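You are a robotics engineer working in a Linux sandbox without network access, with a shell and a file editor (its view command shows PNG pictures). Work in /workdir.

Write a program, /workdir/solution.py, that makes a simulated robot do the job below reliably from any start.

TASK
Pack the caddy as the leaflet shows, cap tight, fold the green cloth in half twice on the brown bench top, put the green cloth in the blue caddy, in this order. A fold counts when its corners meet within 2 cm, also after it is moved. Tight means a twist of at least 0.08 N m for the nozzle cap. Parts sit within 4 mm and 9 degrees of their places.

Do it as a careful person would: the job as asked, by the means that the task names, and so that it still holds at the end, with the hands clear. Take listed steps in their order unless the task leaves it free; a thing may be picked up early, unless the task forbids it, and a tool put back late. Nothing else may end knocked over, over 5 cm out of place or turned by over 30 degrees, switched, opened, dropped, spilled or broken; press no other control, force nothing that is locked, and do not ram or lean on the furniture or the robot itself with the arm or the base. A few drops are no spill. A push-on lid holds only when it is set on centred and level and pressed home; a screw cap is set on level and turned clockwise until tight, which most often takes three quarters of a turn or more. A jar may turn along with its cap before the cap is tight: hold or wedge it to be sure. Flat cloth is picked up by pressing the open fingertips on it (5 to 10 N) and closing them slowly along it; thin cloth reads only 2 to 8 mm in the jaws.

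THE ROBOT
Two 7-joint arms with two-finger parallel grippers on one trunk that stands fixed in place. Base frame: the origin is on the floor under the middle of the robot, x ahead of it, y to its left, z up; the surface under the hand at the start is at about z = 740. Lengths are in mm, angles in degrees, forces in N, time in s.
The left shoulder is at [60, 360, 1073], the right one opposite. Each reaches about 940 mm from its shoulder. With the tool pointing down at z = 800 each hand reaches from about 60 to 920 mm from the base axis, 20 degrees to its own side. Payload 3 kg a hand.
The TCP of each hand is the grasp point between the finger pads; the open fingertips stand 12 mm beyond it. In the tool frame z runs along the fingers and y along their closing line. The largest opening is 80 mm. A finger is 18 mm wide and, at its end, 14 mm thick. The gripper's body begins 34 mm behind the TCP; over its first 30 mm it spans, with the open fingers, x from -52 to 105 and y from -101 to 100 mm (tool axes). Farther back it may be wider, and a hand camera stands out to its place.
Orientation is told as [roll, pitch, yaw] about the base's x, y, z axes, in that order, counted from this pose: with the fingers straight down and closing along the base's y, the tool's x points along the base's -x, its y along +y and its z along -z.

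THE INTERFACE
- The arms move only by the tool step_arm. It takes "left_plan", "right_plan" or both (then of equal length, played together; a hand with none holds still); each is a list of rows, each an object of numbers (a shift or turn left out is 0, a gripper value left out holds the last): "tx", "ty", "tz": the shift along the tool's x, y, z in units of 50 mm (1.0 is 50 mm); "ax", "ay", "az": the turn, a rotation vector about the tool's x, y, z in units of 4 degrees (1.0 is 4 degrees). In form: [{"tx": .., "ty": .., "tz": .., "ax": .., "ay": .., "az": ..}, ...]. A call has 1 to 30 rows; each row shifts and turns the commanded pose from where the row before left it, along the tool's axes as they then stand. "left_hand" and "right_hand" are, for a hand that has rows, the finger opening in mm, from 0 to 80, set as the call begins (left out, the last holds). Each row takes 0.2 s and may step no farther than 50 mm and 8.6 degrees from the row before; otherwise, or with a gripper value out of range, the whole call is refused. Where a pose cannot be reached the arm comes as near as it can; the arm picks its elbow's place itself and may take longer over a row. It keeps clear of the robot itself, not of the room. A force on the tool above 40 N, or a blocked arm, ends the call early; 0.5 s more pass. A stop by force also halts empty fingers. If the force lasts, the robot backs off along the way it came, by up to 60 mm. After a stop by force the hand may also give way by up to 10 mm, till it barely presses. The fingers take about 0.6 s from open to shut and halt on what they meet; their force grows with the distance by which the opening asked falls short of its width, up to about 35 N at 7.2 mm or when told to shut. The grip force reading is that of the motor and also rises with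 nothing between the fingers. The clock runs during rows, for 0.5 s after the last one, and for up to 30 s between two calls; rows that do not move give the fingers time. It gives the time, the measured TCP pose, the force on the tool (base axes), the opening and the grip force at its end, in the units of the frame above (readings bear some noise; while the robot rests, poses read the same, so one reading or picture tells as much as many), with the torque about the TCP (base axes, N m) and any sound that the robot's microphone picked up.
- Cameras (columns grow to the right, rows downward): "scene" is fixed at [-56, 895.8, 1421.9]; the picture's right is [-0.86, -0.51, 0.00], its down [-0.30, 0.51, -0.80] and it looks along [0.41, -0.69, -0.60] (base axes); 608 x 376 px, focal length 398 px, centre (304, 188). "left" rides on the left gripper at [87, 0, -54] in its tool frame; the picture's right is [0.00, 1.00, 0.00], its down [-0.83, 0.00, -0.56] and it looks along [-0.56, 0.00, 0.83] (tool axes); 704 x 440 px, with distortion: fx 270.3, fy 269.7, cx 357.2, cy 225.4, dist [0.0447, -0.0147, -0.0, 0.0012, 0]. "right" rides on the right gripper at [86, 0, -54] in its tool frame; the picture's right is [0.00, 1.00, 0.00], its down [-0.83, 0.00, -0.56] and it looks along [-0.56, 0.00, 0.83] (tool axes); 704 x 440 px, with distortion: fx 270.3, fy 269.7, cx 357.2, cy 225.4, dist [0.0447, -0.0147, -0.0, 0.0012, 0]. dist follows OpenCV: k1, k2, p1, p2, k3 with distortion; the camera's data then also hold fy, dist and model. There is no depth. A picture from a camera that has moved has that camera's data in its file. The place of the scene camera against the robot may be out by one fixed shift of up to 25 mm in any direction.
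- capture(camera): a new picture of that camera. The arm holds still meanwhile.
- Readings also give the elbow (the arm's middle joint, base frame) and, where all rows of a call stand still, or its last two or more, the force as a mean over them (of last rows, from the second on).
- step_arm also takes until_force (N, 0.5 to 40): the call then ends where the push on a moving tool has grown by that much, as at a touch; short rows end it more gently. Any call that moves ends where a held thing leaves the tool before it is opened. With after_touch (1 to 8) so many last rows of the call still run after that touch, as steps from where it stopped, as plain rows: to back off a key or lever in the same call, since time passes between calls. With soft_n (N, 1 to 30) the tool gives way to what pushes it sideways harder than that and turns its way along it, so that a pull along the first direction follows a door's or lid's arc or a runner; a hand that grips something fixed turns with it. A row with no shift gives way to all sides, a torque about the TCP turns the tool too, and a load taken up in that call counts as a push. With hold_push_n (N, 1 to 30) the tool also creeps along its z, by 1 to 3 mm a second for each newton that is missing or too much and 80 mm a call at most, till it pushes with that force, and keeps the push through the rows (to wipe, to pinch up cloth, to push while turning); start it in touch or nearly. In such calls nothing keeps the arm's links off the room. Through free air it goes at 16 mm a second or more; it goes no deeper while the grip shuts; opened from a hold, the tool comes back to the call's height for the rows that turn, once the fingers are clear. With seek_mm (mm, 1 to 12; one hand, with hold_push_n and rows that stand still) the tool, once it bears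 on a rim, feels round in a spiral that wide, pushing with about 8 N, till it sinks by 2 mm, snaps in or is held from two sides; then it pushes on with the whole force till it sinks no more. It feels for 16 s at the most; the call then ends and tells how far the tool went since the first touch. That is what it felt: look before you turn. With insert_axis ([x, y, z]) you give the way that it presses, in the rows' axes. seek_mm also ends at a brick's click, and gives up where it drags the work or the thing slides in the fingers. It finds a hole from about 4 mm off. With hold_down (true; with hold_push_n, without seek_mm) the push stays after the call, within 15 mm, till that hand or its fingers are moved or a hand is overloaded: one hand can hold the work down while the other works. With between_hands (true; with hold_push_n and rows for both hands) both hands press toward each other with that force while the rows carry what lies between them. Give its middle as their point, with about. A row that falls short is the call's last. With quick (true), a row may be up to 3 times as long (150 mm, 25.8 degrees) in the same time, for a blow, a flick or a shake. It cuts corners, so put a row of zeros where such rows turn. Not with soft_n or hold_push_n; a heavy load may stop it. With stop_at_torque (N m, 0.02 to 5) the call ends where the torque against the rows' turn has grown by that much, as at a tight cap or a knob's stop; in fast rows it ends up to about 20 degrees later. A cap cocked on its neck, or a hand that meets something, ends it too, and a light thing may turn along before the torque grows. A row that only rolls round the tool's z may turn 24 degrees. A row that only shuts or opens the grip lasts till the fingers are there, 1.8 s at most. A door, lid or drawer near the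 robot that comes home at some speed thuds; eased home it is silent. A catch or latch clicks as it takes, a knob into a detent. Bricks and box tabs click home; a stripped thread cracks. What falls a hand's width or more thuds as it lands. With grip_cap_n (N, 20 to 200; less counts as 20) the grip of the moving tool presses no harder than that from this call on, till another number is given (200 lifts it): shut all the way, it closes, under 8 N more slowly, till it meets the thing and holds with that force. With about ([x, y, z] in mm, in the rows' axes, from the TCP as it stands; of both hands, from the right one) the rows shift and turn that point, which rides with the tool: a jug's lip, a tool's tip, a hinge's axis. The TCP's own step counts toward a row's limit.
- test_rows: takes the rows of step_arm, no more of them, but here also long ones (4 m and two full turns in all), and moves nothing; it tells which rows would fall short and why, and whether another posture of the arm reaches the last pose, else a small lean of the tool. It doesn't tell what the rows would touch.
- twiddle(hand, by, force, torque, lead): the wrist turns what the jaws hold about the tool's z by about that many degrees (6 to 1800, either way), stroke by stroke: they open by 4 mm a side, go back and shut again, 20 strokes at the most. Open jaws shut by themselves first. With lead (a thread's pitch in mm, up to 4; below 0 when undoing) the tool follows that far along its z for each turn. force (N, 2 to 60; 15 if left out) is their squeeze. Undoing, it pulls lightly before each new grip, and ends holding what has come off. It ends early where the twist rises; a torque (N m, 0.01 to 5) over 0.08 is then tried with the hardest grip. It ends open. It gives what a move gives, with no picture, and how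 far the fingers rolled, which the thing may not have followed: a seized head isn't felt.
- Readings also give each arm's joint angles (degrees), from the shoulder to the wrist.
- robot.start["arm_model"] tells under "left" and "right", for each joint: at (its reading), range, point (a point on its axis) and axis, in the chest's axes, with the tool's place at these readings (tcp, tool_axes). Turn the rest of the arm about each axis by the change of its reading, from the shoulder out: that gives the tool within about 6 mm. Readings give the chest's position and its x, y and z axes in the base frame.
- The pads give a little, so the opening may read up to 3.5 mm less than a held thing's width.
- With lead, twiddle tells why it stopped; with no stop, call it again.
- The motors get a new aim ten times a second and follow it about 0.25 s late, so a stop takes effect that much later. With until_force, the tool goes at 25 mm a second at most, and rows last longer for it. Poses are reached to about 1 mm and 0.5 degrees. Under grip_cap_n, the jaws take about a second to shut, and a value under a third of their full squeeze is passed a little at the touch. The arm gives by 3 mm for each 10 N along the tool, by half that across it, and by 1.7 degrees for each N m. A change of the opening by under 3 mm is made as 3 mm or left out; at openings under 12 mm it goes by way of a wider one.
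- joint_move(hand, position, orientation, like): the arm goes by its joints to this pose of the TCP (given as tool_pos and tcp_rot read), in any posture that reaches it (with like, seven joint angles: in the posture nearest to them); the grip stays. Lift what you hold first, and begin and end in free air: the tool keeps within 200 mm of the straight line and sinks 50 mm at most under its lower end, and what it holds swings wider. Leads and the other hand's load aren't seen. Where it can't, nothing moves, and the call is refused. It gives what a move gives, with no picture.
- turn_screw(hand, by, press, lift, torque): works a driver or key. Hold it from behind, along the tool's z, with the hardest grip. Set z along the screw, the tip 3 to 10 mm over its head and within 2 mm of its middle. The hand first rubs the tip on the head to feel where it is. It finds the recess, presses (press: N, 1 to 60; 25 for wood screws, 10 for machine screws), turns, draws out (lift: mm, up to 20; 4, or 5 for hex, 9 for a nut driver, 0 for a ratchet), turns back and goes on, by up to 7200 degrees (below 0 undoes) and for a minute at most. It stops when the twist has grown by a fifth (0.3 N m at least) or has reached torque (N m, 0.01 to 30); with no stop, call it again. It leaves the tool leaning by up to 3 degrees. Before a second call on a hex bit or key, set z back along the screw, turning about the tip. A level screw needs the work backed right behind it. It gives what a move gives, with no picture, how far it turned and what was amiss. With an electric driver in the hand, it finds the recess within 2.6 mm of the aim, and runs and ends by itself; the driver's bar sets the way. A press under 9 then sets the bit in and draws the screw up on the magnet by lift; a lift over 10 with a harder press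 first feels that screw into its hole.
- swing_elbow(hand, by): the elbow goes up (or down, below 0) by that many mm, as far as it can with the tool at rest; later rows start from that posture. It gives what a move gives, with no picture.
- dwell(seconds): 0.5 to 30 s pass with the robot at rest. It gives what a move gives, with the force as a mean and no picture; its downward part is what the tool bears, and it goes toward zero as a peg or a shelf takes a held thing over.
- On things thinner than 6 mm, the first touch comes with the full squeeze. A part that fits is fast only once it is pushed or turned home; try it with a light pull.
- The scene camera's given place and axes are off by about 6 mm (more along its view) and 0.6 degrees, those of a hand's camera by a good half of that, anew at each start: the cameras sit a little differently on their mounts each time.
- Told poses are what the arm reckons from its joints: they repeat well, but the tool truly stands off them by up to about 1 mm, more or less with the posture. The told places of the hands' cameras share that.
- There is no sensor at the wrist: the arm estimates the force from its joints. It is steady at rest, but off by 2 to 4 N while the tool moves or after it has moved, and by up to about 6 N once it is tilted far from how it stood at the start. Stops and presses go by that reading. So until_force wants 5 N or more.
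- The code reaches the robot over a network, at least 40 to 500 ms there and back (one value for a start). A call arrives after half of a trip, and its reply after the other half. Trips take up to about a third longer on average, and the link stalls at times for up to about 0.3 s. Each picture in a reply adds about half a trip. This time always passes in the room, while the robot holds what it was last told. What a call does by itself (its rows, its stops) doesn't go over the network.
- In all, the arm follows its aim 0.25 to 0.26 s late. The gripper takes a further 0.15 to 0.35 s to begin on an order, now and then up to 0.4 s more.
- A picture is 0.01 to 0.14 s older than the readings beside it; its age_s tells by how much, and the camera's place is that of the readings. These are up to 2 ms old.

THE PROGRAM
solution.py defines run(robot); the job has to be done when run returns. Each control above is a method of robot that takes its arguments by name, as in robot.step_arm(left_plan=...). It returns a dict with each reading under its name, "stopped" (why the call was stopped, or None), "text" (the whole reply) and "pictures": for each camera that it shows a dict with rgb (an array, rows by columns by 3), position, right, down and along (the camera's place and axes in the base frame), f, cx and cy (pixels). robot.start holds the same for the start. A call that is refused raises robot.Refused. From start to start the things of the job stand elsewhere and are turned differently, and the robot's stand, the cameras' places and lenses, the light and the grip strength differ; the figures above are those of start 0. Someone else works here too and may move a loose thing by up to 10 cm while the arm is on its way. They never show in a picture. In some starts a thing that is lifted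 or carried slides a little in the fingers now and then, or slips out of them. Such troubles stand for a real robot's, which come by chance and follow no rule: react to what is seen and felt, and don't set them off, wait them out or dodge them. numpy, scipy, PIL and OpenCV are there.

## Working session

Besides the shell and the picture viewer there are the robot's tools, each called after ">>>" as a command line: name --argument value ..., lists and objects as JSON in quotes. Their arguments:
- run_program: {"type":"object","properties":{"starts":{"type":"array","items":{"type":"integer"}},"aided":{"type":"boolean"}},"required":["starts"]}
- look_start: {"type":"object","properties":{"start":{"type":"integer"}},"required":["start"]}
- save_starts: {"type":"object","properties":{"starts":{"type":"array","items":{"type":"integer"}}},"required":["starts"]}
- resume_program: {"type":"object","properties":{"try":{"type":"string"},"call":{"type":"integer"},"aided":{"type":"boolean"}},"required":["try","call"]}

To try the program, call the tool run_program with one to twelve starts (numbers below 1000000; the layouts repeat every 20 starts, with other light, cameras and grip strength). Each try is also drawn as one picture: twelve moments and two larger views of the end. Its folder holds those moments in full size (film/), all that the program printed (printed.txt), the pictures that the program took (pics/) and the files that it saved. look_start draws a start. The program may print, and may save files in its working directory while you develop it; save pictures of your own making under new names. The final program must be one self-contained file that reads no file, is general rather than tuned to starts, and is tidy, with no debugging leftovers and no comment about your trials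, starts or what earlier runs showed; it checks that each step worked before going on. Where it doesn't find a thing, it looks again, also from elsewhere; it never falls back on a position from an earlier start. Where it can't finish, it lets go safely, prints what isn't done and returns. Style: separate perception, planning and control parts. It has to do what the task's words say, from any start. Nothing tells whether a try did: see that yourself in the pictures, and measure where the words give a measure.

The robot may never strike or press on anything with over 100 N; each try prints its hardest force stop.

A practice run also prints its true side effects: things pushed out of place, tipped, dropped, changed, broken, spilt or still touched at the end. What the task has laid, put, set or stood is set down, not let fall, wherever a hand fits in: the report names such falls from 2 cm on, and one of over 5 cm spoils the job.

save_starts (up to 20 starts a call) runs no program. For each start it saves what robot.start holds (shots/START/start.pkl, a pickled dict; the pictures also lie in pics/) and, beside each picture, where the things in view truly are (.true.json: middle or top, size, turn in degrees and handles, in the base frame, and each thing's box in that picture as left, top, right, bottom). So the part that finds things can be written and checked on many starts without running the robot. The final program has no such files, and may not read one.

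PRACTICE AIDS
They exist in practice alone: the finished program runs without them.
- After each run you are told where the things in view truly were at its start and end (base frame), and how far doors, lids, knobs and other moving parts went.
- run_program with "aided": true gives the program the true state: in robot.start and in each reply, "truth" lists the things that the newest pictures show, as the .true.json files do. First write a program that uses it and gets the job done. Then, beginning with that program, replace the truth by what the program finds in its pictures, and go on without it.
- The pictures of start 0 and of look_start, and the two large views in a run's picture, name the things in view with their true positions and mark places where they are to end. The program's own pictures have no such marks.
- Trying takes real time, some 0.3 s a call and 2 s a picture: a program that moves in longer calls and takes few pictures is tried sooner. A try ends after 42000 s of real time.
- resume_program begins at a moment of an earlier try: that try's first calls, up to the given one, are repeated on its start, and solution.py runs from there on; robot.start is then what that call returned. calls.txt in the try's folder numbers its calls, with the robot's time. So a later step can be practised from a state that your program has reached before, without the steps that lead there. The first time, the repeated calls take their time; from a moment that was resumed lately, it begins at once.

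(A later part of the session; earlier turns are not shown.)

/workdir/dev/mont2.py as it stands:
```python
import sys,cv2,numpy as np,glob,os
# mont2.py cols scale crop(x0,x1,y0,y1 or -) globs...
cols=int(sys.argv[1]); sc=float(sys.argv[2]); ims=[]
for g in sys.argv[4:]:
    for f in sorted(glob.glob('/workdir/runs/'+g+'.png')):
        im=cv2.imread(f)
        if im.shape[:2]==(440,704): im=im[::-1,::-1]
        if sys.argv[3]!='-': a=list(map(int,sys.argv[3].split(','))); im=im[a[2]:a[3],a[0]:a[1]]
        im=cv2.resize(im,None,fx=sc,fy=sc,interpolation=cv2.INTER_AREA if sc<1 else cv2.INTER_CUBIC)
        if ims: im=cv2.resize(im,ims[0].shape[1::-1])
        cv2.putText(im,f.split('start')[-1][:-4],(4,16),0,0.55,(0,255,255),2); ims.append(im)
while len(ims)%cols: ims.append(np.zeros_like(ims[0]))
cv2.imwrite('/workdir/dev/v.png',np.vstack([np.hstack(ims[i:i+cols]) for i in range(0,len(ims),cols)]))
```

>>> run_program --starts '[7,27,47,67,87,107]' --aided true

```text
start 7: the program ran to its end; ended at 63 s after 25 calls; force stops 0; side effects: wk cloth is still touched; picture: runs/015_start7/film.png
truly, at the start (base frame, mm): square bottle middle [681.0, -424.0, 795.0], turned -179.0 degrees; round brush middle [503.0, -420.0, 808.0], turned -90.0 degrees; flat pencil middle [457.0, -420.0, 806.0], turned -90.0 degrees; clamp pad middle [312.0, -386.0, 770.0], turned -76.0 degrees; clamp pad middle [664.0, -269.0, 770.0], turned 138.0 degrees; nozzle cap middle [662.0, -332.0, 755.0], turned -161.0 degrees; green cloth middle [566.0, 160.0, 741.0], its own corners [[352.0, 316.0, 741.0], [369.0, -5.0, 741.0], [771.0, 11.0, 741.0], [755.0, 332.0, 741.0]], 100% lying open; brown bench top top [645.0, -15.0, 740.0], turned -90.0 degrees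; blue caddy top [470.0, -175.0, 746.0], turned -90.0 degrees; blue caddy middle [470.0, -210.0, 761.0], turned -90.0 degrees; green rib middle [421.0, -522.0, 761.0], turned -90.0 degrees; black rib middle [416.0, -559.0, 761.0], turned -90.0 degrees; red rib middle [427.0, -596.0, 761.0], turned -90.0 degrees; tip block middle [613.0, -540.0, 760.0], turned -90.0 degrees; blue rib middle [419.0, -633.0, 761.0], turned -90.0 degrees; root block middle [628.0, -615.0, 757.0], turned -90.0 degrees
truly, at the end (base frame, mm): square bottle middle [681.0, -424.0, 795.0], turned -179.0 degrees; round brush middle [503.0, -420.0, 808.0], turned -90.0 degrees; flat pencil middle [457.0, -420.0, 806.0], turned -90.0 degrees; clamp pad middle [312.0, -386.0, 770.0], turned -76.0 degrees; clamp pad middle [664.0, -269.0, 770.0], turned 138.0 degrees; nozzle cap middle [662.0, -332.0, 755.0], turned -161.0 degrees; green cloth middle [511.0, 161.0, 863.0], its own corners [[525.0, 68.0, 782.0], [515.0, 80.0, 778.0], [498.0, 53.0, 798.0], [530.0, 59.0, 801.0]], 8% lying open; brown bench top top [645.0, -15.0, 740.0], turned -90.0 degrees; blue caddy top [470.0, -175.0, 746.0], turned -90.0 degrees; upright c-clamp middle [620.0, 498.0, 793.0], turned -90.0 degrees; star knob middle [505.0, 530.0, 750.0], turned -90.0 degrees; upright c-clamp middle [620.0, 573.0, 793.0], turned -90.0 degrees; blue caddy middle [470.0, -210.0, 761.0], turned -90.0 degrees

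start 27: the program ran to its end; ended at 62 s after 26 calls; force stops 0; side effects: wk cloth is still touched; picture: runs/015_start27/film.png
truly, at the start (base frame, mm): square bottle middle [681.0, -424.0, 795.0], turned -179.0 degrees; round brush middle [503.0, -420.0, 808.0], turned -90.0 degrees; flat pencil middle [457.0, -420.0, 806.0], turned -90.0 degrees; clamp pad middle [312.0, -386.0, 770.0], turned -76.0 degrees; clamp pad middle [664.0, -269.0, 770.0], turned 138.0 degrees; nozzle cap middle [662.0, -332.0, 755.0], turned -161.0 degrees; green cloth middle [566.0, 160.0, 741.0], its own corners [[352.0, 316.0, 741.0], [369.0, -5.0, 741.0], [771.0, 11.0, 741.0], [755.0, 332.0, 741.0]], 100% lying open; brown bench top top [645.0, -15.0, 740.0], turned -90.0 degrees; blue caddy top [470.0, -175.0, 746.0], turned -90.0 degrees; blue caddy middle [470.0, -210.0, 761.0], turned -90.0 degrees; green rib middle [421.0, -522.0, 761.0], turned -90.0 degrees; black rib middle [416.0, -559.0, 761.0], turned -90.0 degrees; tip block middle [613.0, -540.0, 760.0], turned -90.0 degrees; red rib middle [427.0, -596.0, 761.0], turned -90.0 degrees; blue rib middle [419.0, -633.0, 761.0], turned -90.0 degrees; root block middle [628.0, -615.0, 757.0], turned -90.0 degrees
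truly, at the end (base frame, mm): square bottle middle [681.0, -424.0, 795.0], turned -179.0 degrees; round brush middle [503.0, -420.0, 808.0], turned -90.0 degrees; flat pencil middle [457.0, -420.0, 806.0], turned -90.0 degrees; clamp pad middle [312.0, -386.0, 770.0], turned -76.0 degrees; clamp pad middle [664.0, -269.0, 770.0], turned 138.0 degrees; nozzle cap middle [662.0, -332.0, 755.0], turned -161.0 degrees; green cloth middle [511.0, 185.0, 846.0], its own corners [[574.0, 179.0, 741.0], [494.0, 160.0, 741.0], [490.0, 66.0, 784.0], [495.0, 74.0, 797.0]], 12% lying open; brown bench top top [645.0, -15.0, 740.0], turned -90.0 degrees; blue caddy top [470.0, -175.0, 746.0], turned -90.0 degrees; upright c-clamp middle [620.0, 498.0, 793.0], turned -90.0 degrees; iron weight middle [405.0, 525.0, 770.0], turned -90.0 degrees; upright c-clamp middle [620.0, 573.0, 793.0], turned -90.0 degrees; blue caddy middle [470.0, -210.0, 761.0], turned -90.0 degrees

start 47: the program ran to its end; ended at 60 s after 26 calls; force stops 0; side effects: wk cloth is still touched; picture: runs/015_start47/film.png
truly, at the start (base frame, mm): square bottle middle [681.0, -424.0, 795.0], turned -179.0 degrees; round brush middle [503.0, -420.0, 808.0], turned -90.0 degrees; flat pencil middle [457.0, -420.0, 806.0], turned -90.0 degrees; clamp pad middle [312.0, -386.0, 770.0], turned -76.0 degrees; clamp pad middle [664.0, -269.0, 770.0], turned 138.0 degrees; nozzle cap middle [662.0, -332.0, 755.0], turned -161.0 degrees; green cloth middle [566.0, 160.0, 741.0], its own corners [[352.0, 316.0, 741.0], [369.0, -5.0, 741.0], [771.0, 11.0, 741.0], [755.0, 332.0, 741.0]], 100% lying open; brown bench top top [645.0, -15.0, 740.0], turned -90.0 degrees; blue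 caddy top [470.0, -175.0, 746.0], turned -90.0 degrees; green rib middle [421.0, -522.0, 761.0], turned -90.0 degrees; blue caddy middle [470.0, -210.0, 761.0], turned -90.0 degrees; black rib middle [416.0, -559.0, 761.0], turned -90.0 degrees; red rib middle [427.0, -596.0, 761.0], turned -90.0 degrees; tip block middle [613.0, -540.0, 760.0], turned -90.0 degrees; blue rib middle [419.0, -633.0, 761.0], turned -90.0 degrees; white rib middle [414.0, -670.0, 761.0], turned -90.0 degrees
truly, at the end (base frame, mm): square bottle middle [681.0, -424.0, 795.0], turned -179.0 degrees; round brush middle [503.0, -420.0, 808.0], turned -90.0 degrees; flat pencil middle [457.0, -420.0, 806.0], turned -90.0 degrees; clamp pad middle [312.0, -386.0, 770.0], turned -76.0 degrees; clamp pad middle [664.0, -269.0, 770.0], turned 138.0 degrees; nozzle cap middle [662.0, -332.0, 755.0], turned -161.0 degrees; green cloth middle [510.0, 164.0, 866.0], its own corners [[536.0, 80.0, 765.0], [511.0, 69.0, 794.0], [502.0, 70.0, 798.0], [541.0, 78.0, 802.0]], 9% lying open; brown bench top top [645.0, -15.0, 740.0], turned -90.0 degrees; blue caddy top [470.0, -175.0, 746.0], turned -90.0 degrees; iron weight middle [405.0, 525.0, 770.0], turned -90.0 degrees; blue caddy middle [470.0, -210.0, 761.0], turned -90.0 degrees; star knob middle [505.0, 605.0, 750.0], turned -90.0 degrees

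start 67: the program ran to its end; ended at 68 s after 30 calls; force stops 0; side effects: wk cloth is still touched; picture: runs/015_start67/film.png
truly, at the start (base frame, mm): square bottle middle [681.0, -424.0, 795.0], turned -179.0 degrees; round brush middle [503.0, -420.0, 808.0], turned -90.0 degrees; flat pencil middle [457.0, -420.0, 806.0], turned -90.0 degrees; clamp pad middle [312.0, -386.0, 770.0], turned -76.0 degrees; clamp pad middle [664.0, -269.0, 770.0], turned 138.0 degrees; nozzle cap middle [662.0, -332.0, 755.0], turned -161.0 degrees; green cloth middle [566.0, 160.0, 741.0], its own corners [[352.0, 316.0, 741.0], [369.0, -5.0, 741.0], [771.0, 11.0, 741.0], [755.0, 332.0, 741.0]], 100% lying open; brown bench top top [645.0, -15.0, 740.0], turned -90.0 degrees; blue caddy top [470.0, -175.0, 746.0], turned -90.0 degrees; blue caddy middle [470.0, -210.0, 761.0], turned -90.0 degrees; green rib middle [421.0, -522.0, 761.0], turned -90.0 degrees; tip block middle [613.0, -540.0, 760.0], turned -90.0 degrees; black rib middle [416.0, -559.0, 761.0], turned -90.0 degrees; leaflet middle [850.0, -230.0, 873.0], turned -89.0 degrees; red rib middle [427.0, -596.0, 761.0], turned -90.0 degrees
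truly, at the end (base frame, mm): square bottle middle [681.0, -424.0, 795.0], turned -179.0 degrees; round brush middle [503.0, -420.0, 808.0], turned -90.0 degrees; flat pencil middle [457.0, -420.0, 806.0], turned -90.0 degrees; clamp pad middle [312.0, -386.0, 770.0], turned -76.0 degrees; clamp pad middle [664.0, -269.0, 770.0], turned 138.0 degrees; nozzle cap middle [662.0, -332.0, 755.0], turned -161.0 degrees; green cloth middle [511.0, 183.0, 850.0], its own corners [[547.0, 193.0, 741.0], [483.0, 156.0, 741.0], [511.0, 77.0, 780.0], [519.0, 64.0, 796.0]], 11% lying open; brown bench top top [645.0, -15.0, 740.0], turned -90.0 degrees; blue caddy top [470.0, -175.0, 746.0], turned -90.0 degrees; upright c-clamp middle [620.0, 498.0, 793.0], turned -90.0 degrees; iron weight middle [405.0, 525.0, 770.0], turned -90.0 degrees; clamp screw middle [637.0, 573.0, 831.0], turned -90.0 degrees; upright c-clamp middle [620.0, 573.0, 793.0], turned -90.0 degrees; blue caddy middle [470.0, -210.0, 761.0], turned -90.0 degrees

start 87: the program ran to its end; ended at 63 s after 24 calls; force stops 0; side effects: wk cloth is still touched; picture: runs/015_start87/film.png
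truly, at the start (base frame, mm): square bottle middle [681.0, -424.0, 795.0], turned -179.0 degrees; round brush middle [503.0, -420.0, 808.0], turned -90.0 degrees; flat pencil middle [457.0, -420.0, 806.0], turned -90.0 degrees; clamp pad middle [312.0, -386.0, 770.0], turned -76.0 degrees; clamp pad middle [664.0, -269.0, 770.0], turned 138.0 degrees; nozzle cap middle [662.0, -332.0, 755.0], turned -161.0 degrees; green cloth middle [566.0, 160.0, 741.0], its own corners [[352.0, 316.0, 741.0], [369.0, -5.0, 741.0], [771.0, 11.0, 741.0], [755.0, 332.0, 741.0]], 100% lying open; brown bench top top [645.0, -15.0, 740.0], turned -90.0 degrees; blue caddy top [470.0, -175.0, 746.0], turned -90.0 degrees; tip block middle [613.0, -540.0, 760.0], turned -90.0 degrees; blue caddy middle [470.0, -210.0, 761.0], turned -90.0 degrees; green rib middle [421.0, -522.0, 761.0], turned -90.0 degrees; black rib middle [416.0, -559.0, 761.0], turned -90.0 degrees; leaflet middle [850.0, -230.0, 873.0], turned -89.0 degrees; root block middle [628.0, -615.0, 757.0], turned -90.0 degrees; red rib middle [427.0, -596.0, 761.0], turned -90.0 degrees
truly, at the end (base frame, mm): square bottle middle [681.0, -424.0, 795.0], turned -179.0 degrees; round brush middle [503.0, -420.0, 808.0], turned -90.0 degrees; flat pencil middle [457.0, -420.0, 806.0], turned -90.0 degrees; clamp pad middle [312.0, -386.0, 770.0], turned -76.0 degrees; clamp pad middle [664.0, -269.0, 770.0], turned 138.0 degrees; nozzle cap middle [662.0, -332.0, 755.0], turned -161.0 degrees; green cloth middle [512.0, 151.0, 865.0], its own corners [[518.0, 67.0, 782.0], [513.0, 64.0, 780.0], [495.0, 45.0, 795.0], [520.0, 53.0, 802.0]], 8% lying open; brown bench top top [645.0, -15.0, 740.0], turned -90.0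 degrees; blue caddy top [470.0, -175.0, 746.0], turned -90.0 degrees; star knob middle [505.0, 530.0, 750.0], turned -90.0 degrees; iron weight middle [405.0, 525.0, 770.0], turned -90.0 degrees; blue caddy middle [470.0, -210.0, 761.0], turned -90.0 degrees; star knob middle [505.0, 605.0, 750.0], turned -90.0 degrees; locating dowel middle [361.0, 620.0, 765.0], turned -90.0 degrees

start 107: the program ran to its end; ended at 59 s after 23 calls; force stops 0; side effects: wk cloth is still touched; picture: runs/015_start107/film.png
truly, at the start (base frame, mm): square bottle middle [681.0, -424.0, 795.0], turned -179.0 degrees; round brush middle [503.0, -420.0, 808.0], turned -90.0 degrees; flat pencil middle [457.0, -420.0, 806.0], turned -90.0 degrees; clamp pad middle [312.0, -386.0, 770.0], turned -76.0 degrees; clamp pad middle [664.0, -269.0, 770.0], turned 138.0 degrees; nozzle cap middle [662.0, -332.0, 755.0], turned -161.0 degrees; green cloth middle [566.0, 160.0, 741.0], its own corners [[352.0, 316.0, 741.0], [369.0, -5.0, 741.0], [771.0, 11.0, 741.0], [755.0, 332.0, 741.0]], 100% lying open; brown bench top top [645.0, -15.0, 740.0], turned -90.0 degrees; blue caddy top [470.0, -175.0, 746.0], turned -90.0 degrees; green rib middle [421.0, -522.0, 761.0], turned -90.0 degrees; black rib middle [416.0, -559.0, 761.0], turned -90.0 degrees; blue caddy middle [470.0, -210.0, 761.0], turned -90.0 degrees; tip block middle [613.0, -540.0, 760.0], turned -90.0 degrees; red rib middle [427.0, -596.0, 761.0], turned -90.0 degrees; blue rib middle [419.0, -633.0, 761.0], turned -90.0 degrees; root block middle [628.0, -615.0, 757.0], turned -90.0 degrees
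truly, at the end (base frame, mm): square bottle middle [681.0, -424.0, 795.0], turned -179.0 degrees; clamp pad middle [312.0, -386.0, 770.0], turned -76.0 degrees; clamp pad middle [664.0, -269.0, 770.0], turned 138.0 degrees; nozzle cap middle [662.0, -332.0, 755.0], turned -161.0 degrees; green cloth middle [510.0, 187.0, 839.0], its own corners [[568.0, 181.0, 741.0], [459.0, 191.0, 741.0], [506.0, 67.0, 774.0], [515.0, 63.0, 788.0]], 11% lying open; clamp screw middle [637.0, 498.0, 831.0], turned -90.0 degrees; upright c-clamp middle [620.0, 498.0, 793.0], turned -90.0 degrees; star knob middle [505.0, 530.0, 750.0], turned -90.0 degrees; iron weight middle [405.0, 525.0, 770.0], turned -90.0 degrees; clamp screw middle [637.0, 573.0, 831.0], turned -90.0 degrees; upright c-clamp middle [620.0, 573.0, 793.0], turned -90.0 degrees; blue caddy middle [470.0, -210.0, 761.0], turned -90.0 degrees; star knob middle [505.0, 605.0, 750.0], turned -90.0 degrees
```

```bash
cd /workdir; for d in $(ls -d runs/015_* | sort -V); do echo $d; grep -E "FOLD|REL|TXT.*reach" $d/log.txt | sed 's/outline.*//' | cut -c1-190; done;  python3 dev/mont2.py 6 0.7 170,530,0,330 '015*/b0r' '015*/b1r' '015*/pre' '015*/ridge'
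```

```text
runs/015_start7
FOLD1 [ 7. 11. -1.] [9. 8. 0.]
REL l w0 along [-1  2  2  0] across [18 16 17 15] z [741 741 742 741] w [9.1, 59.8] Fz [7.8, 1.4] zt [756.0, 767.9]
REL r w45 along [-8 10 11 -8] across [12 10 11 10] z [741 741 742 741] w [9.1, 45.1] Fz [3.9, 7.2] zt [756.5, 754.3]
REL r w30 along [-18  19  20 -18] across [5 4 5 4] z [741 741 743 741] w [9.1, 30.4] Fz [3.8, 8.3] zt [756.5, 754.3]
REL r w0 along [-22  23  31 -28] across [ 1  1 -1 -1] z [741 741 741 741] w [9.1, 5.6] Fz [3.9, 8.3] zt [756.5, 754.7]
REL hang along [-149  160  149 -135] across [-4  7 -9 -5] z [782 778 798 802] w [3.8, 3.8] Fz [0.7, 0.6] zt [939.1, 937.3]
runs/015_start27
FOLD1 [ 6.  5. -2.] [ 6.  1. -1.]
REL l w0 along [1 4 4 0] across [24 15 16 27] z [741 741 743 743] w [5.0, 60.2] Fz [6.3, 2.3] zt [756.8, 768.6]
REL lifted along [ 1  4  4 -1] across [26 18 19 29] z [741 741 743 743] w [4.8, 60.2] Fz [-0.6, 1.5] zt [784.3, 768.4]
REL r w45 along [-7 13 13 -9] across [21 14 14 25] z [741 741 743 743] w [4.8, 42.8] Fz [-1.0, 8.1] zt [784.4, 755.3]
REL r w30 along [-15  20  21 -17] across [15  9 10 19] z [741 741 743 743] w [4.8, 30.2] Fz [-1.1, 7.8] zt [784.4, 755.3]
REL r w0 along [-20  27  30 -23] across [11  6  5 15] z [741 741 743 743] w [4.8, 12.4] Fz [-0.9, 7.9] zt [784.4, 755.0]
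REL hang along [-100  141  141 -174] across [113  93   4  10] z [741 741 785 797] w [4.8, 12.0] Fz [-1.2, 0.5] zt [937.2, 937.3]
runs/015_start47
FOLD1 [ 8.  3. -2.] [ 7.  0. -2.]
REL l w0 along [4 3 7 2] across [26 14 19 29] z [741 741 742 743] w [2.2, 59.8] Fz [9.2, -0.4] zt [756.4, 768.7]
REL lifted along [ 5  6 13  2] across [36 23 28 38] z [741 741 742 743] w [2.2, 59.8] Fz [-1.6, 0.2] zt [814.3, 768.5]
REL r w45 along [-4 15 21 -6] across [32 19 24 35] z [741 741 742 743] w [2.2, 44.9] Fz [-1.7, 7.5] zt [814.6, 754.8]
REL r w30 along [-11  23  30 -13] across [27 14 19 31] z [741 741 742 743] w [2.2, 30.0] Fz [-2.0, 8.0] zt [814.6, 754.7]
REL r w0 along [-14  33  42 -35] across [24  8 11 22] z [741 741 743 743] w [2.2, 4.8] Fz [-1.8, 8.1] zt [814.6, 754.7]
REL hang along [-137  165  158 -128] across [17  7  9 14] z [765 794 798 803] w [2.2, 4.6] Fz [-0.2, -0.4] zt [938.1, 935.9]
runs/015_start67
FOLD1 [10.  1. -2.] [11.  5. -1.]
REL ridge along [-14  15  14 -14] across [0 3 3 0] z [741 741 742 742] w [40.3, 39.8] Fz [4.7, 7.0] zt [755.3, 755.6]
REL ridge2 along [-3  1  1 -2] across [-1  3  3 -1] z [741 741 742 742] w [40.3, 39.8] Fz [-1.4, 1.4] zt [832.2, 832.9]
REL both w45 along [-10  10  11  -8] across [4 3 4 4] z [741 741 743 742] w [45.1, 43.4] Fz [8.4, 6.8] zt [756.0, 754.9]
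REL both w30 along [-17  18  18 -15] across [3 3 4 4] z [741 741 743 742] w [28.0, 28.6] Fz [6.7, 7.3] zt [756.0, 754.9]
REL both w0 along [-21  26  27 -21] across [5 1 2 5] z [741 741 743 742] w [3.9, 12.6] Fz [9.4, 10.1] zt [755.9, 754.7]
REL hang along [-130  127  163 -149] across [127  93  14   3] z [741 741 780 796] w [3.9, 12.3] Fz [-1.9, -0.6] zt [936.6, 936.9]
runs/015_start87
FOLD1 [10.  1. -1.] [12.  5. -1.]
REL r w45 along [-9 11 10 -9] across [-5 -5 -5 -5] z [741 741 742 742] w [59.8, 44.1] Fz [0.7, 7.1] zt [768.4, 754.6]
REL r w30 along [-18  20  19 -18] across [-10  -9  -9  -9] z [741 741 742 742] w [59.8, 29.7] Fz [1.1, 8.6] zt [768.4, 754.8]
REL r w0 along [-26  28  32 -27] across [-15 -13 -16 -13] z [741 741 743 742] w [59.8, 10.8] Fz [1.2, 7.9] zt [768.4, 755.2]
REL l w0 along [-24  19  33 -27] across [ 1  3 -9 -2] z [741 741 741 742] w [3.8, 4.9] Fz [8.6, 4.4] zt [755.6, 756.5]
REL hang along [-165  153  146 -151] across [  2   1 -17  -8] z [783 780 795 803] w [3.8, 3.8] Fz [1.4, 0.6] zt [938.3, 939.9]
runs/015_start107
FOLD1 [10.  9. -2.] [11. 12.  0.]
REL both w45 along [-8 10 10 -7] across [1 1 1 0] z [741 741 743 741] w [42.6, 44.4] Fz [5.6, 20.9] zt [755.7, 754.7]
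REL both w30 along [-16  18  19 -15] across [ 0  1  0 -1] z [741 741 743 741] w [30.4, 29.2] Fz [24.5, 18.1] zt [755.6, 754.7]
REL both w0 along [-23  26  27 -22] across [-1  1  1 -1] z [741 741 743 741] w [10.0, 12.4] Fz [7.3, 20.4] zt [755.7, 754.7]
REL hang along [-108  105  157 -157] across [105 119   3  -1] z [741 741 774 788] w [9.0, 11.6] Fz [-2.0, -0.1] zt [931.4, 930.6]
```

```bash
cd /workdir; ls; ls dev; cat dev/lib1.py
```

```text
dev
pics
runs
shots
solution.py
start0
e1.py
e10.py
e11.py
e12.py
e2.py
e3.py
e4.py
e5.py
e6.py
e7.py
e8.py
e9.py
geo.py
lib0.py
lib1.py
m1.py
m_left0.png
m_left1.png
m_right0.png
m_right1.png
m_scene0.png
m_scene1.png
mont.py
mont2.py
v.png
v2.png
import numpy as np, cv2, pickle, os, re, time
from scipy.spatial.transform import Rotation as Rot
np.set_printoptions(precision=1,suppress=True,linewidth=200)
R0=np.diag([-1.,1,-1])
def rot(r,p,y): return Rot.from_euler('xyz',[r,p,y],degrees=True).as_matrix()@R0
def rpy(R): return Rot.from_matrix(R@R0).as_euler('xyz',degrees=True)
def turn(axis,deg): a=np.array(axis,float); return Rot.from_rotvec(a/np.linalg.norm(a)*np.radians(deg)).as_matrix()
def unit(v): v=np.array(v,float); return v/np.linalg.norm(v)
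UP=np.array([0,0,1.])
H=('left','right')
def start_no():
    m=re.search(r'start(\d+)',os.getcwd()); return int(m.group(1)) if m else -1
class Bot:
    def __init__(s,robot):
        s.r=robot; s.last=robot.start; s.cmd={h:s.pose(h) for h in H}; s.t0=time.time()
    def pose(s,h): return np.array(s.last[h+'_tool_pos'],float), rot(*s.last[h+'_tcp_rot'])
    def rows(s,ways,step=45,turn=8):
        cur={h:s.cmd[h] for h in ways}; out={h:[] for h in ways}
        for k in range(len(next(iter(ways.values())))):
            n=1; rv={}
            for h in ways:
                p,R=cur[h]; q,Q=ways[h][k]; rv[h]=Rot.from_matrix(R.T@Q).as_rotvec()
                n=int(max(n,np.ceil(np.linalg.norm(q-p)/step),np.ceil(np.degrees(np.linalg.norm(rv[h]))/turn)))
            for h in ways:
                p,R=cur[h]; q,Q=ways[h][k]; d=(q-p)/n; dR=Rot.from_rotvec(rv[h]/n).as_matrix()
                for i in range(n):
                    t=R.T@d/50; a=np.degrees(rv[h]/n)/4
                    out[h].append(dict(zip(('tx','ty','tz','ax','ay','az'),map(float,[*t,*a])))); R=R@dR
                cur[h]=(np.array(q,float),Q)
        return out,cur
    def move(s,ways,step=45,turn=8,grip=None,rest=0,**kw):
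        rows,cur=s.rows(ways,step,turn)
        for h in rows: rows[h]+=[{}]*rest
        for i in range(0,len(next(iter(rows.values()))),30):
            a={h+'_plan':rows[h][i:i+30] for h in rows}
            if grip is not None: a.update({h+'_hand':grip for h in rows})
            s.last=s.r.step_arm(**a,**kw)
            if s.last['stopped']: break
        for h in rows:
            p=s.pose(h); err=p[0]-cur[h][0]
            s.cmd[h]=p if s.last['stopped'] or 'hold_push_n' in kw or np.linalg.norm(err)>4 else cur[h]
            s.show(h,err)
        if s.last['stopped']: print('   STOP',s.last['stopped'][:150])
        ex=[l for l in s.last['text'].split('\n') if not re.match(r'(left_|right_|time|chest|stopped|left joints|right joints)',l)]
        ex=[l for l in ex if not l.startswith('stops so far')]
        if ex: print('   TXT',ex)
        return s.last
    def go(s,h,p,R=None,**kw): return s.move({h:[(np.array(p,float),s.cmd[h][1] if R is None else R)]},**kw)
    def shift(s,hs,d,**kw): return s.move({h:[(s.cmd[h][0]+d,s.cmd[h][1])] for h in hs},**kw)
    def grip(s,hs,w,n=1,**kw): return s.move({h:[s.cmd[h]]*n for h in hs},grip=w,**kw)
    def sync(s,r):
        s.last=r; s.cmd={h:s.pose(h) for h in H}
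        print('   TXT',[l for l in r['text'].split('\n') if not re.match(r'(left_|right_|time|chest|left joints|right joints)',l)])
    def show(s,h,err=None):
        l=s.last
        print('t',l['time'],'(%d)'%(time.time()-s.t0),h[0],l[h+'_tool_pos'],l[h+'_tcp_rot'],'e',err,'F',l[h+'_ft_force'],'w',l[h+'_grip_width'],l[h+'_finger_force'],'q',np.round(l[h+'_joint angles']).astype(int))
    def snap(s,cam,name):
        r=s.r.capture(camera=cam)
        pic=r['pictures'][cam]
        pickle.dump(dict(pic=pic,truth=r.get('truth'),last={k:v for k,v in s.last.items() if k!='pictures'}),open(name+'.pkl','wb'))
        cv2.imwrite(name+'.png',pic['rgb'][...,::-1]); return r
def find(truth,name):
    if isinstance(truth,dict): truth=truth.get('things',truth)
    return [t for t in truth if t['name']==name]
CAM=np.array([[0,1,0],[-.8285,0,-.56],[-.56,0,.8285]]).T
def look_at(cam,target):
    cam=np.array(cam,float); a=unit(np.array(target,float)-cam)
    r=unit(np.cross(UP,a)); d=np.cross(a,r)
    u,_,v=np.linalg.svd(np.array([r,d,a]).T@CAM.T); R=u@v
    return cam-R@np.array([87,0,-54.]),R
def cloth(r,tag=''):
    t=find(r['truth'],'green cloth')
    if not t: return None
    t=t[0]; c=np.array(t['own_corners'])
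    print('CLOTH',tag,c.astype(int).tolist(),'top',t['top_z'],'open',t['lies_open'],'outline',np.array(t['corners'])[:,:2].astype(int).tolist())
    return c
_log=open('log.txt','a',buffering=1)
import builtins
def print(*a,**k): builtins.print(*a,file=_log,**k)
def press(b,hs,F):
    """press the open fingertips on the cloth in small steps"""
    f0={h:np.array(b.last[h+'_ft_force']) for h in hs}; t0={h:np.array(b.last[h+'_wrist_torque']) for h in hs}
    for i in range(10):
        f={h:b.last[h+'_ft_force'][2]-f0[h][2] for h in hs}
        print('   press',{h:(round(f[h],1),np.round(np.array(b.last[h+'_wrist_torque'])-t0[h],2).tolist(),round(b.cmd[h][0][2],1)) for h in hs})
        if all(f[h]>F-1.5 for h in hs): break
        b.move({h:[(b.cmd[h][0]-UP*(0 if f[h]>F-1.5 else np.clip((F-f[h])/7,0.4,1.2)),b.cmd[h][1])] for h in hs},rest=1)
```

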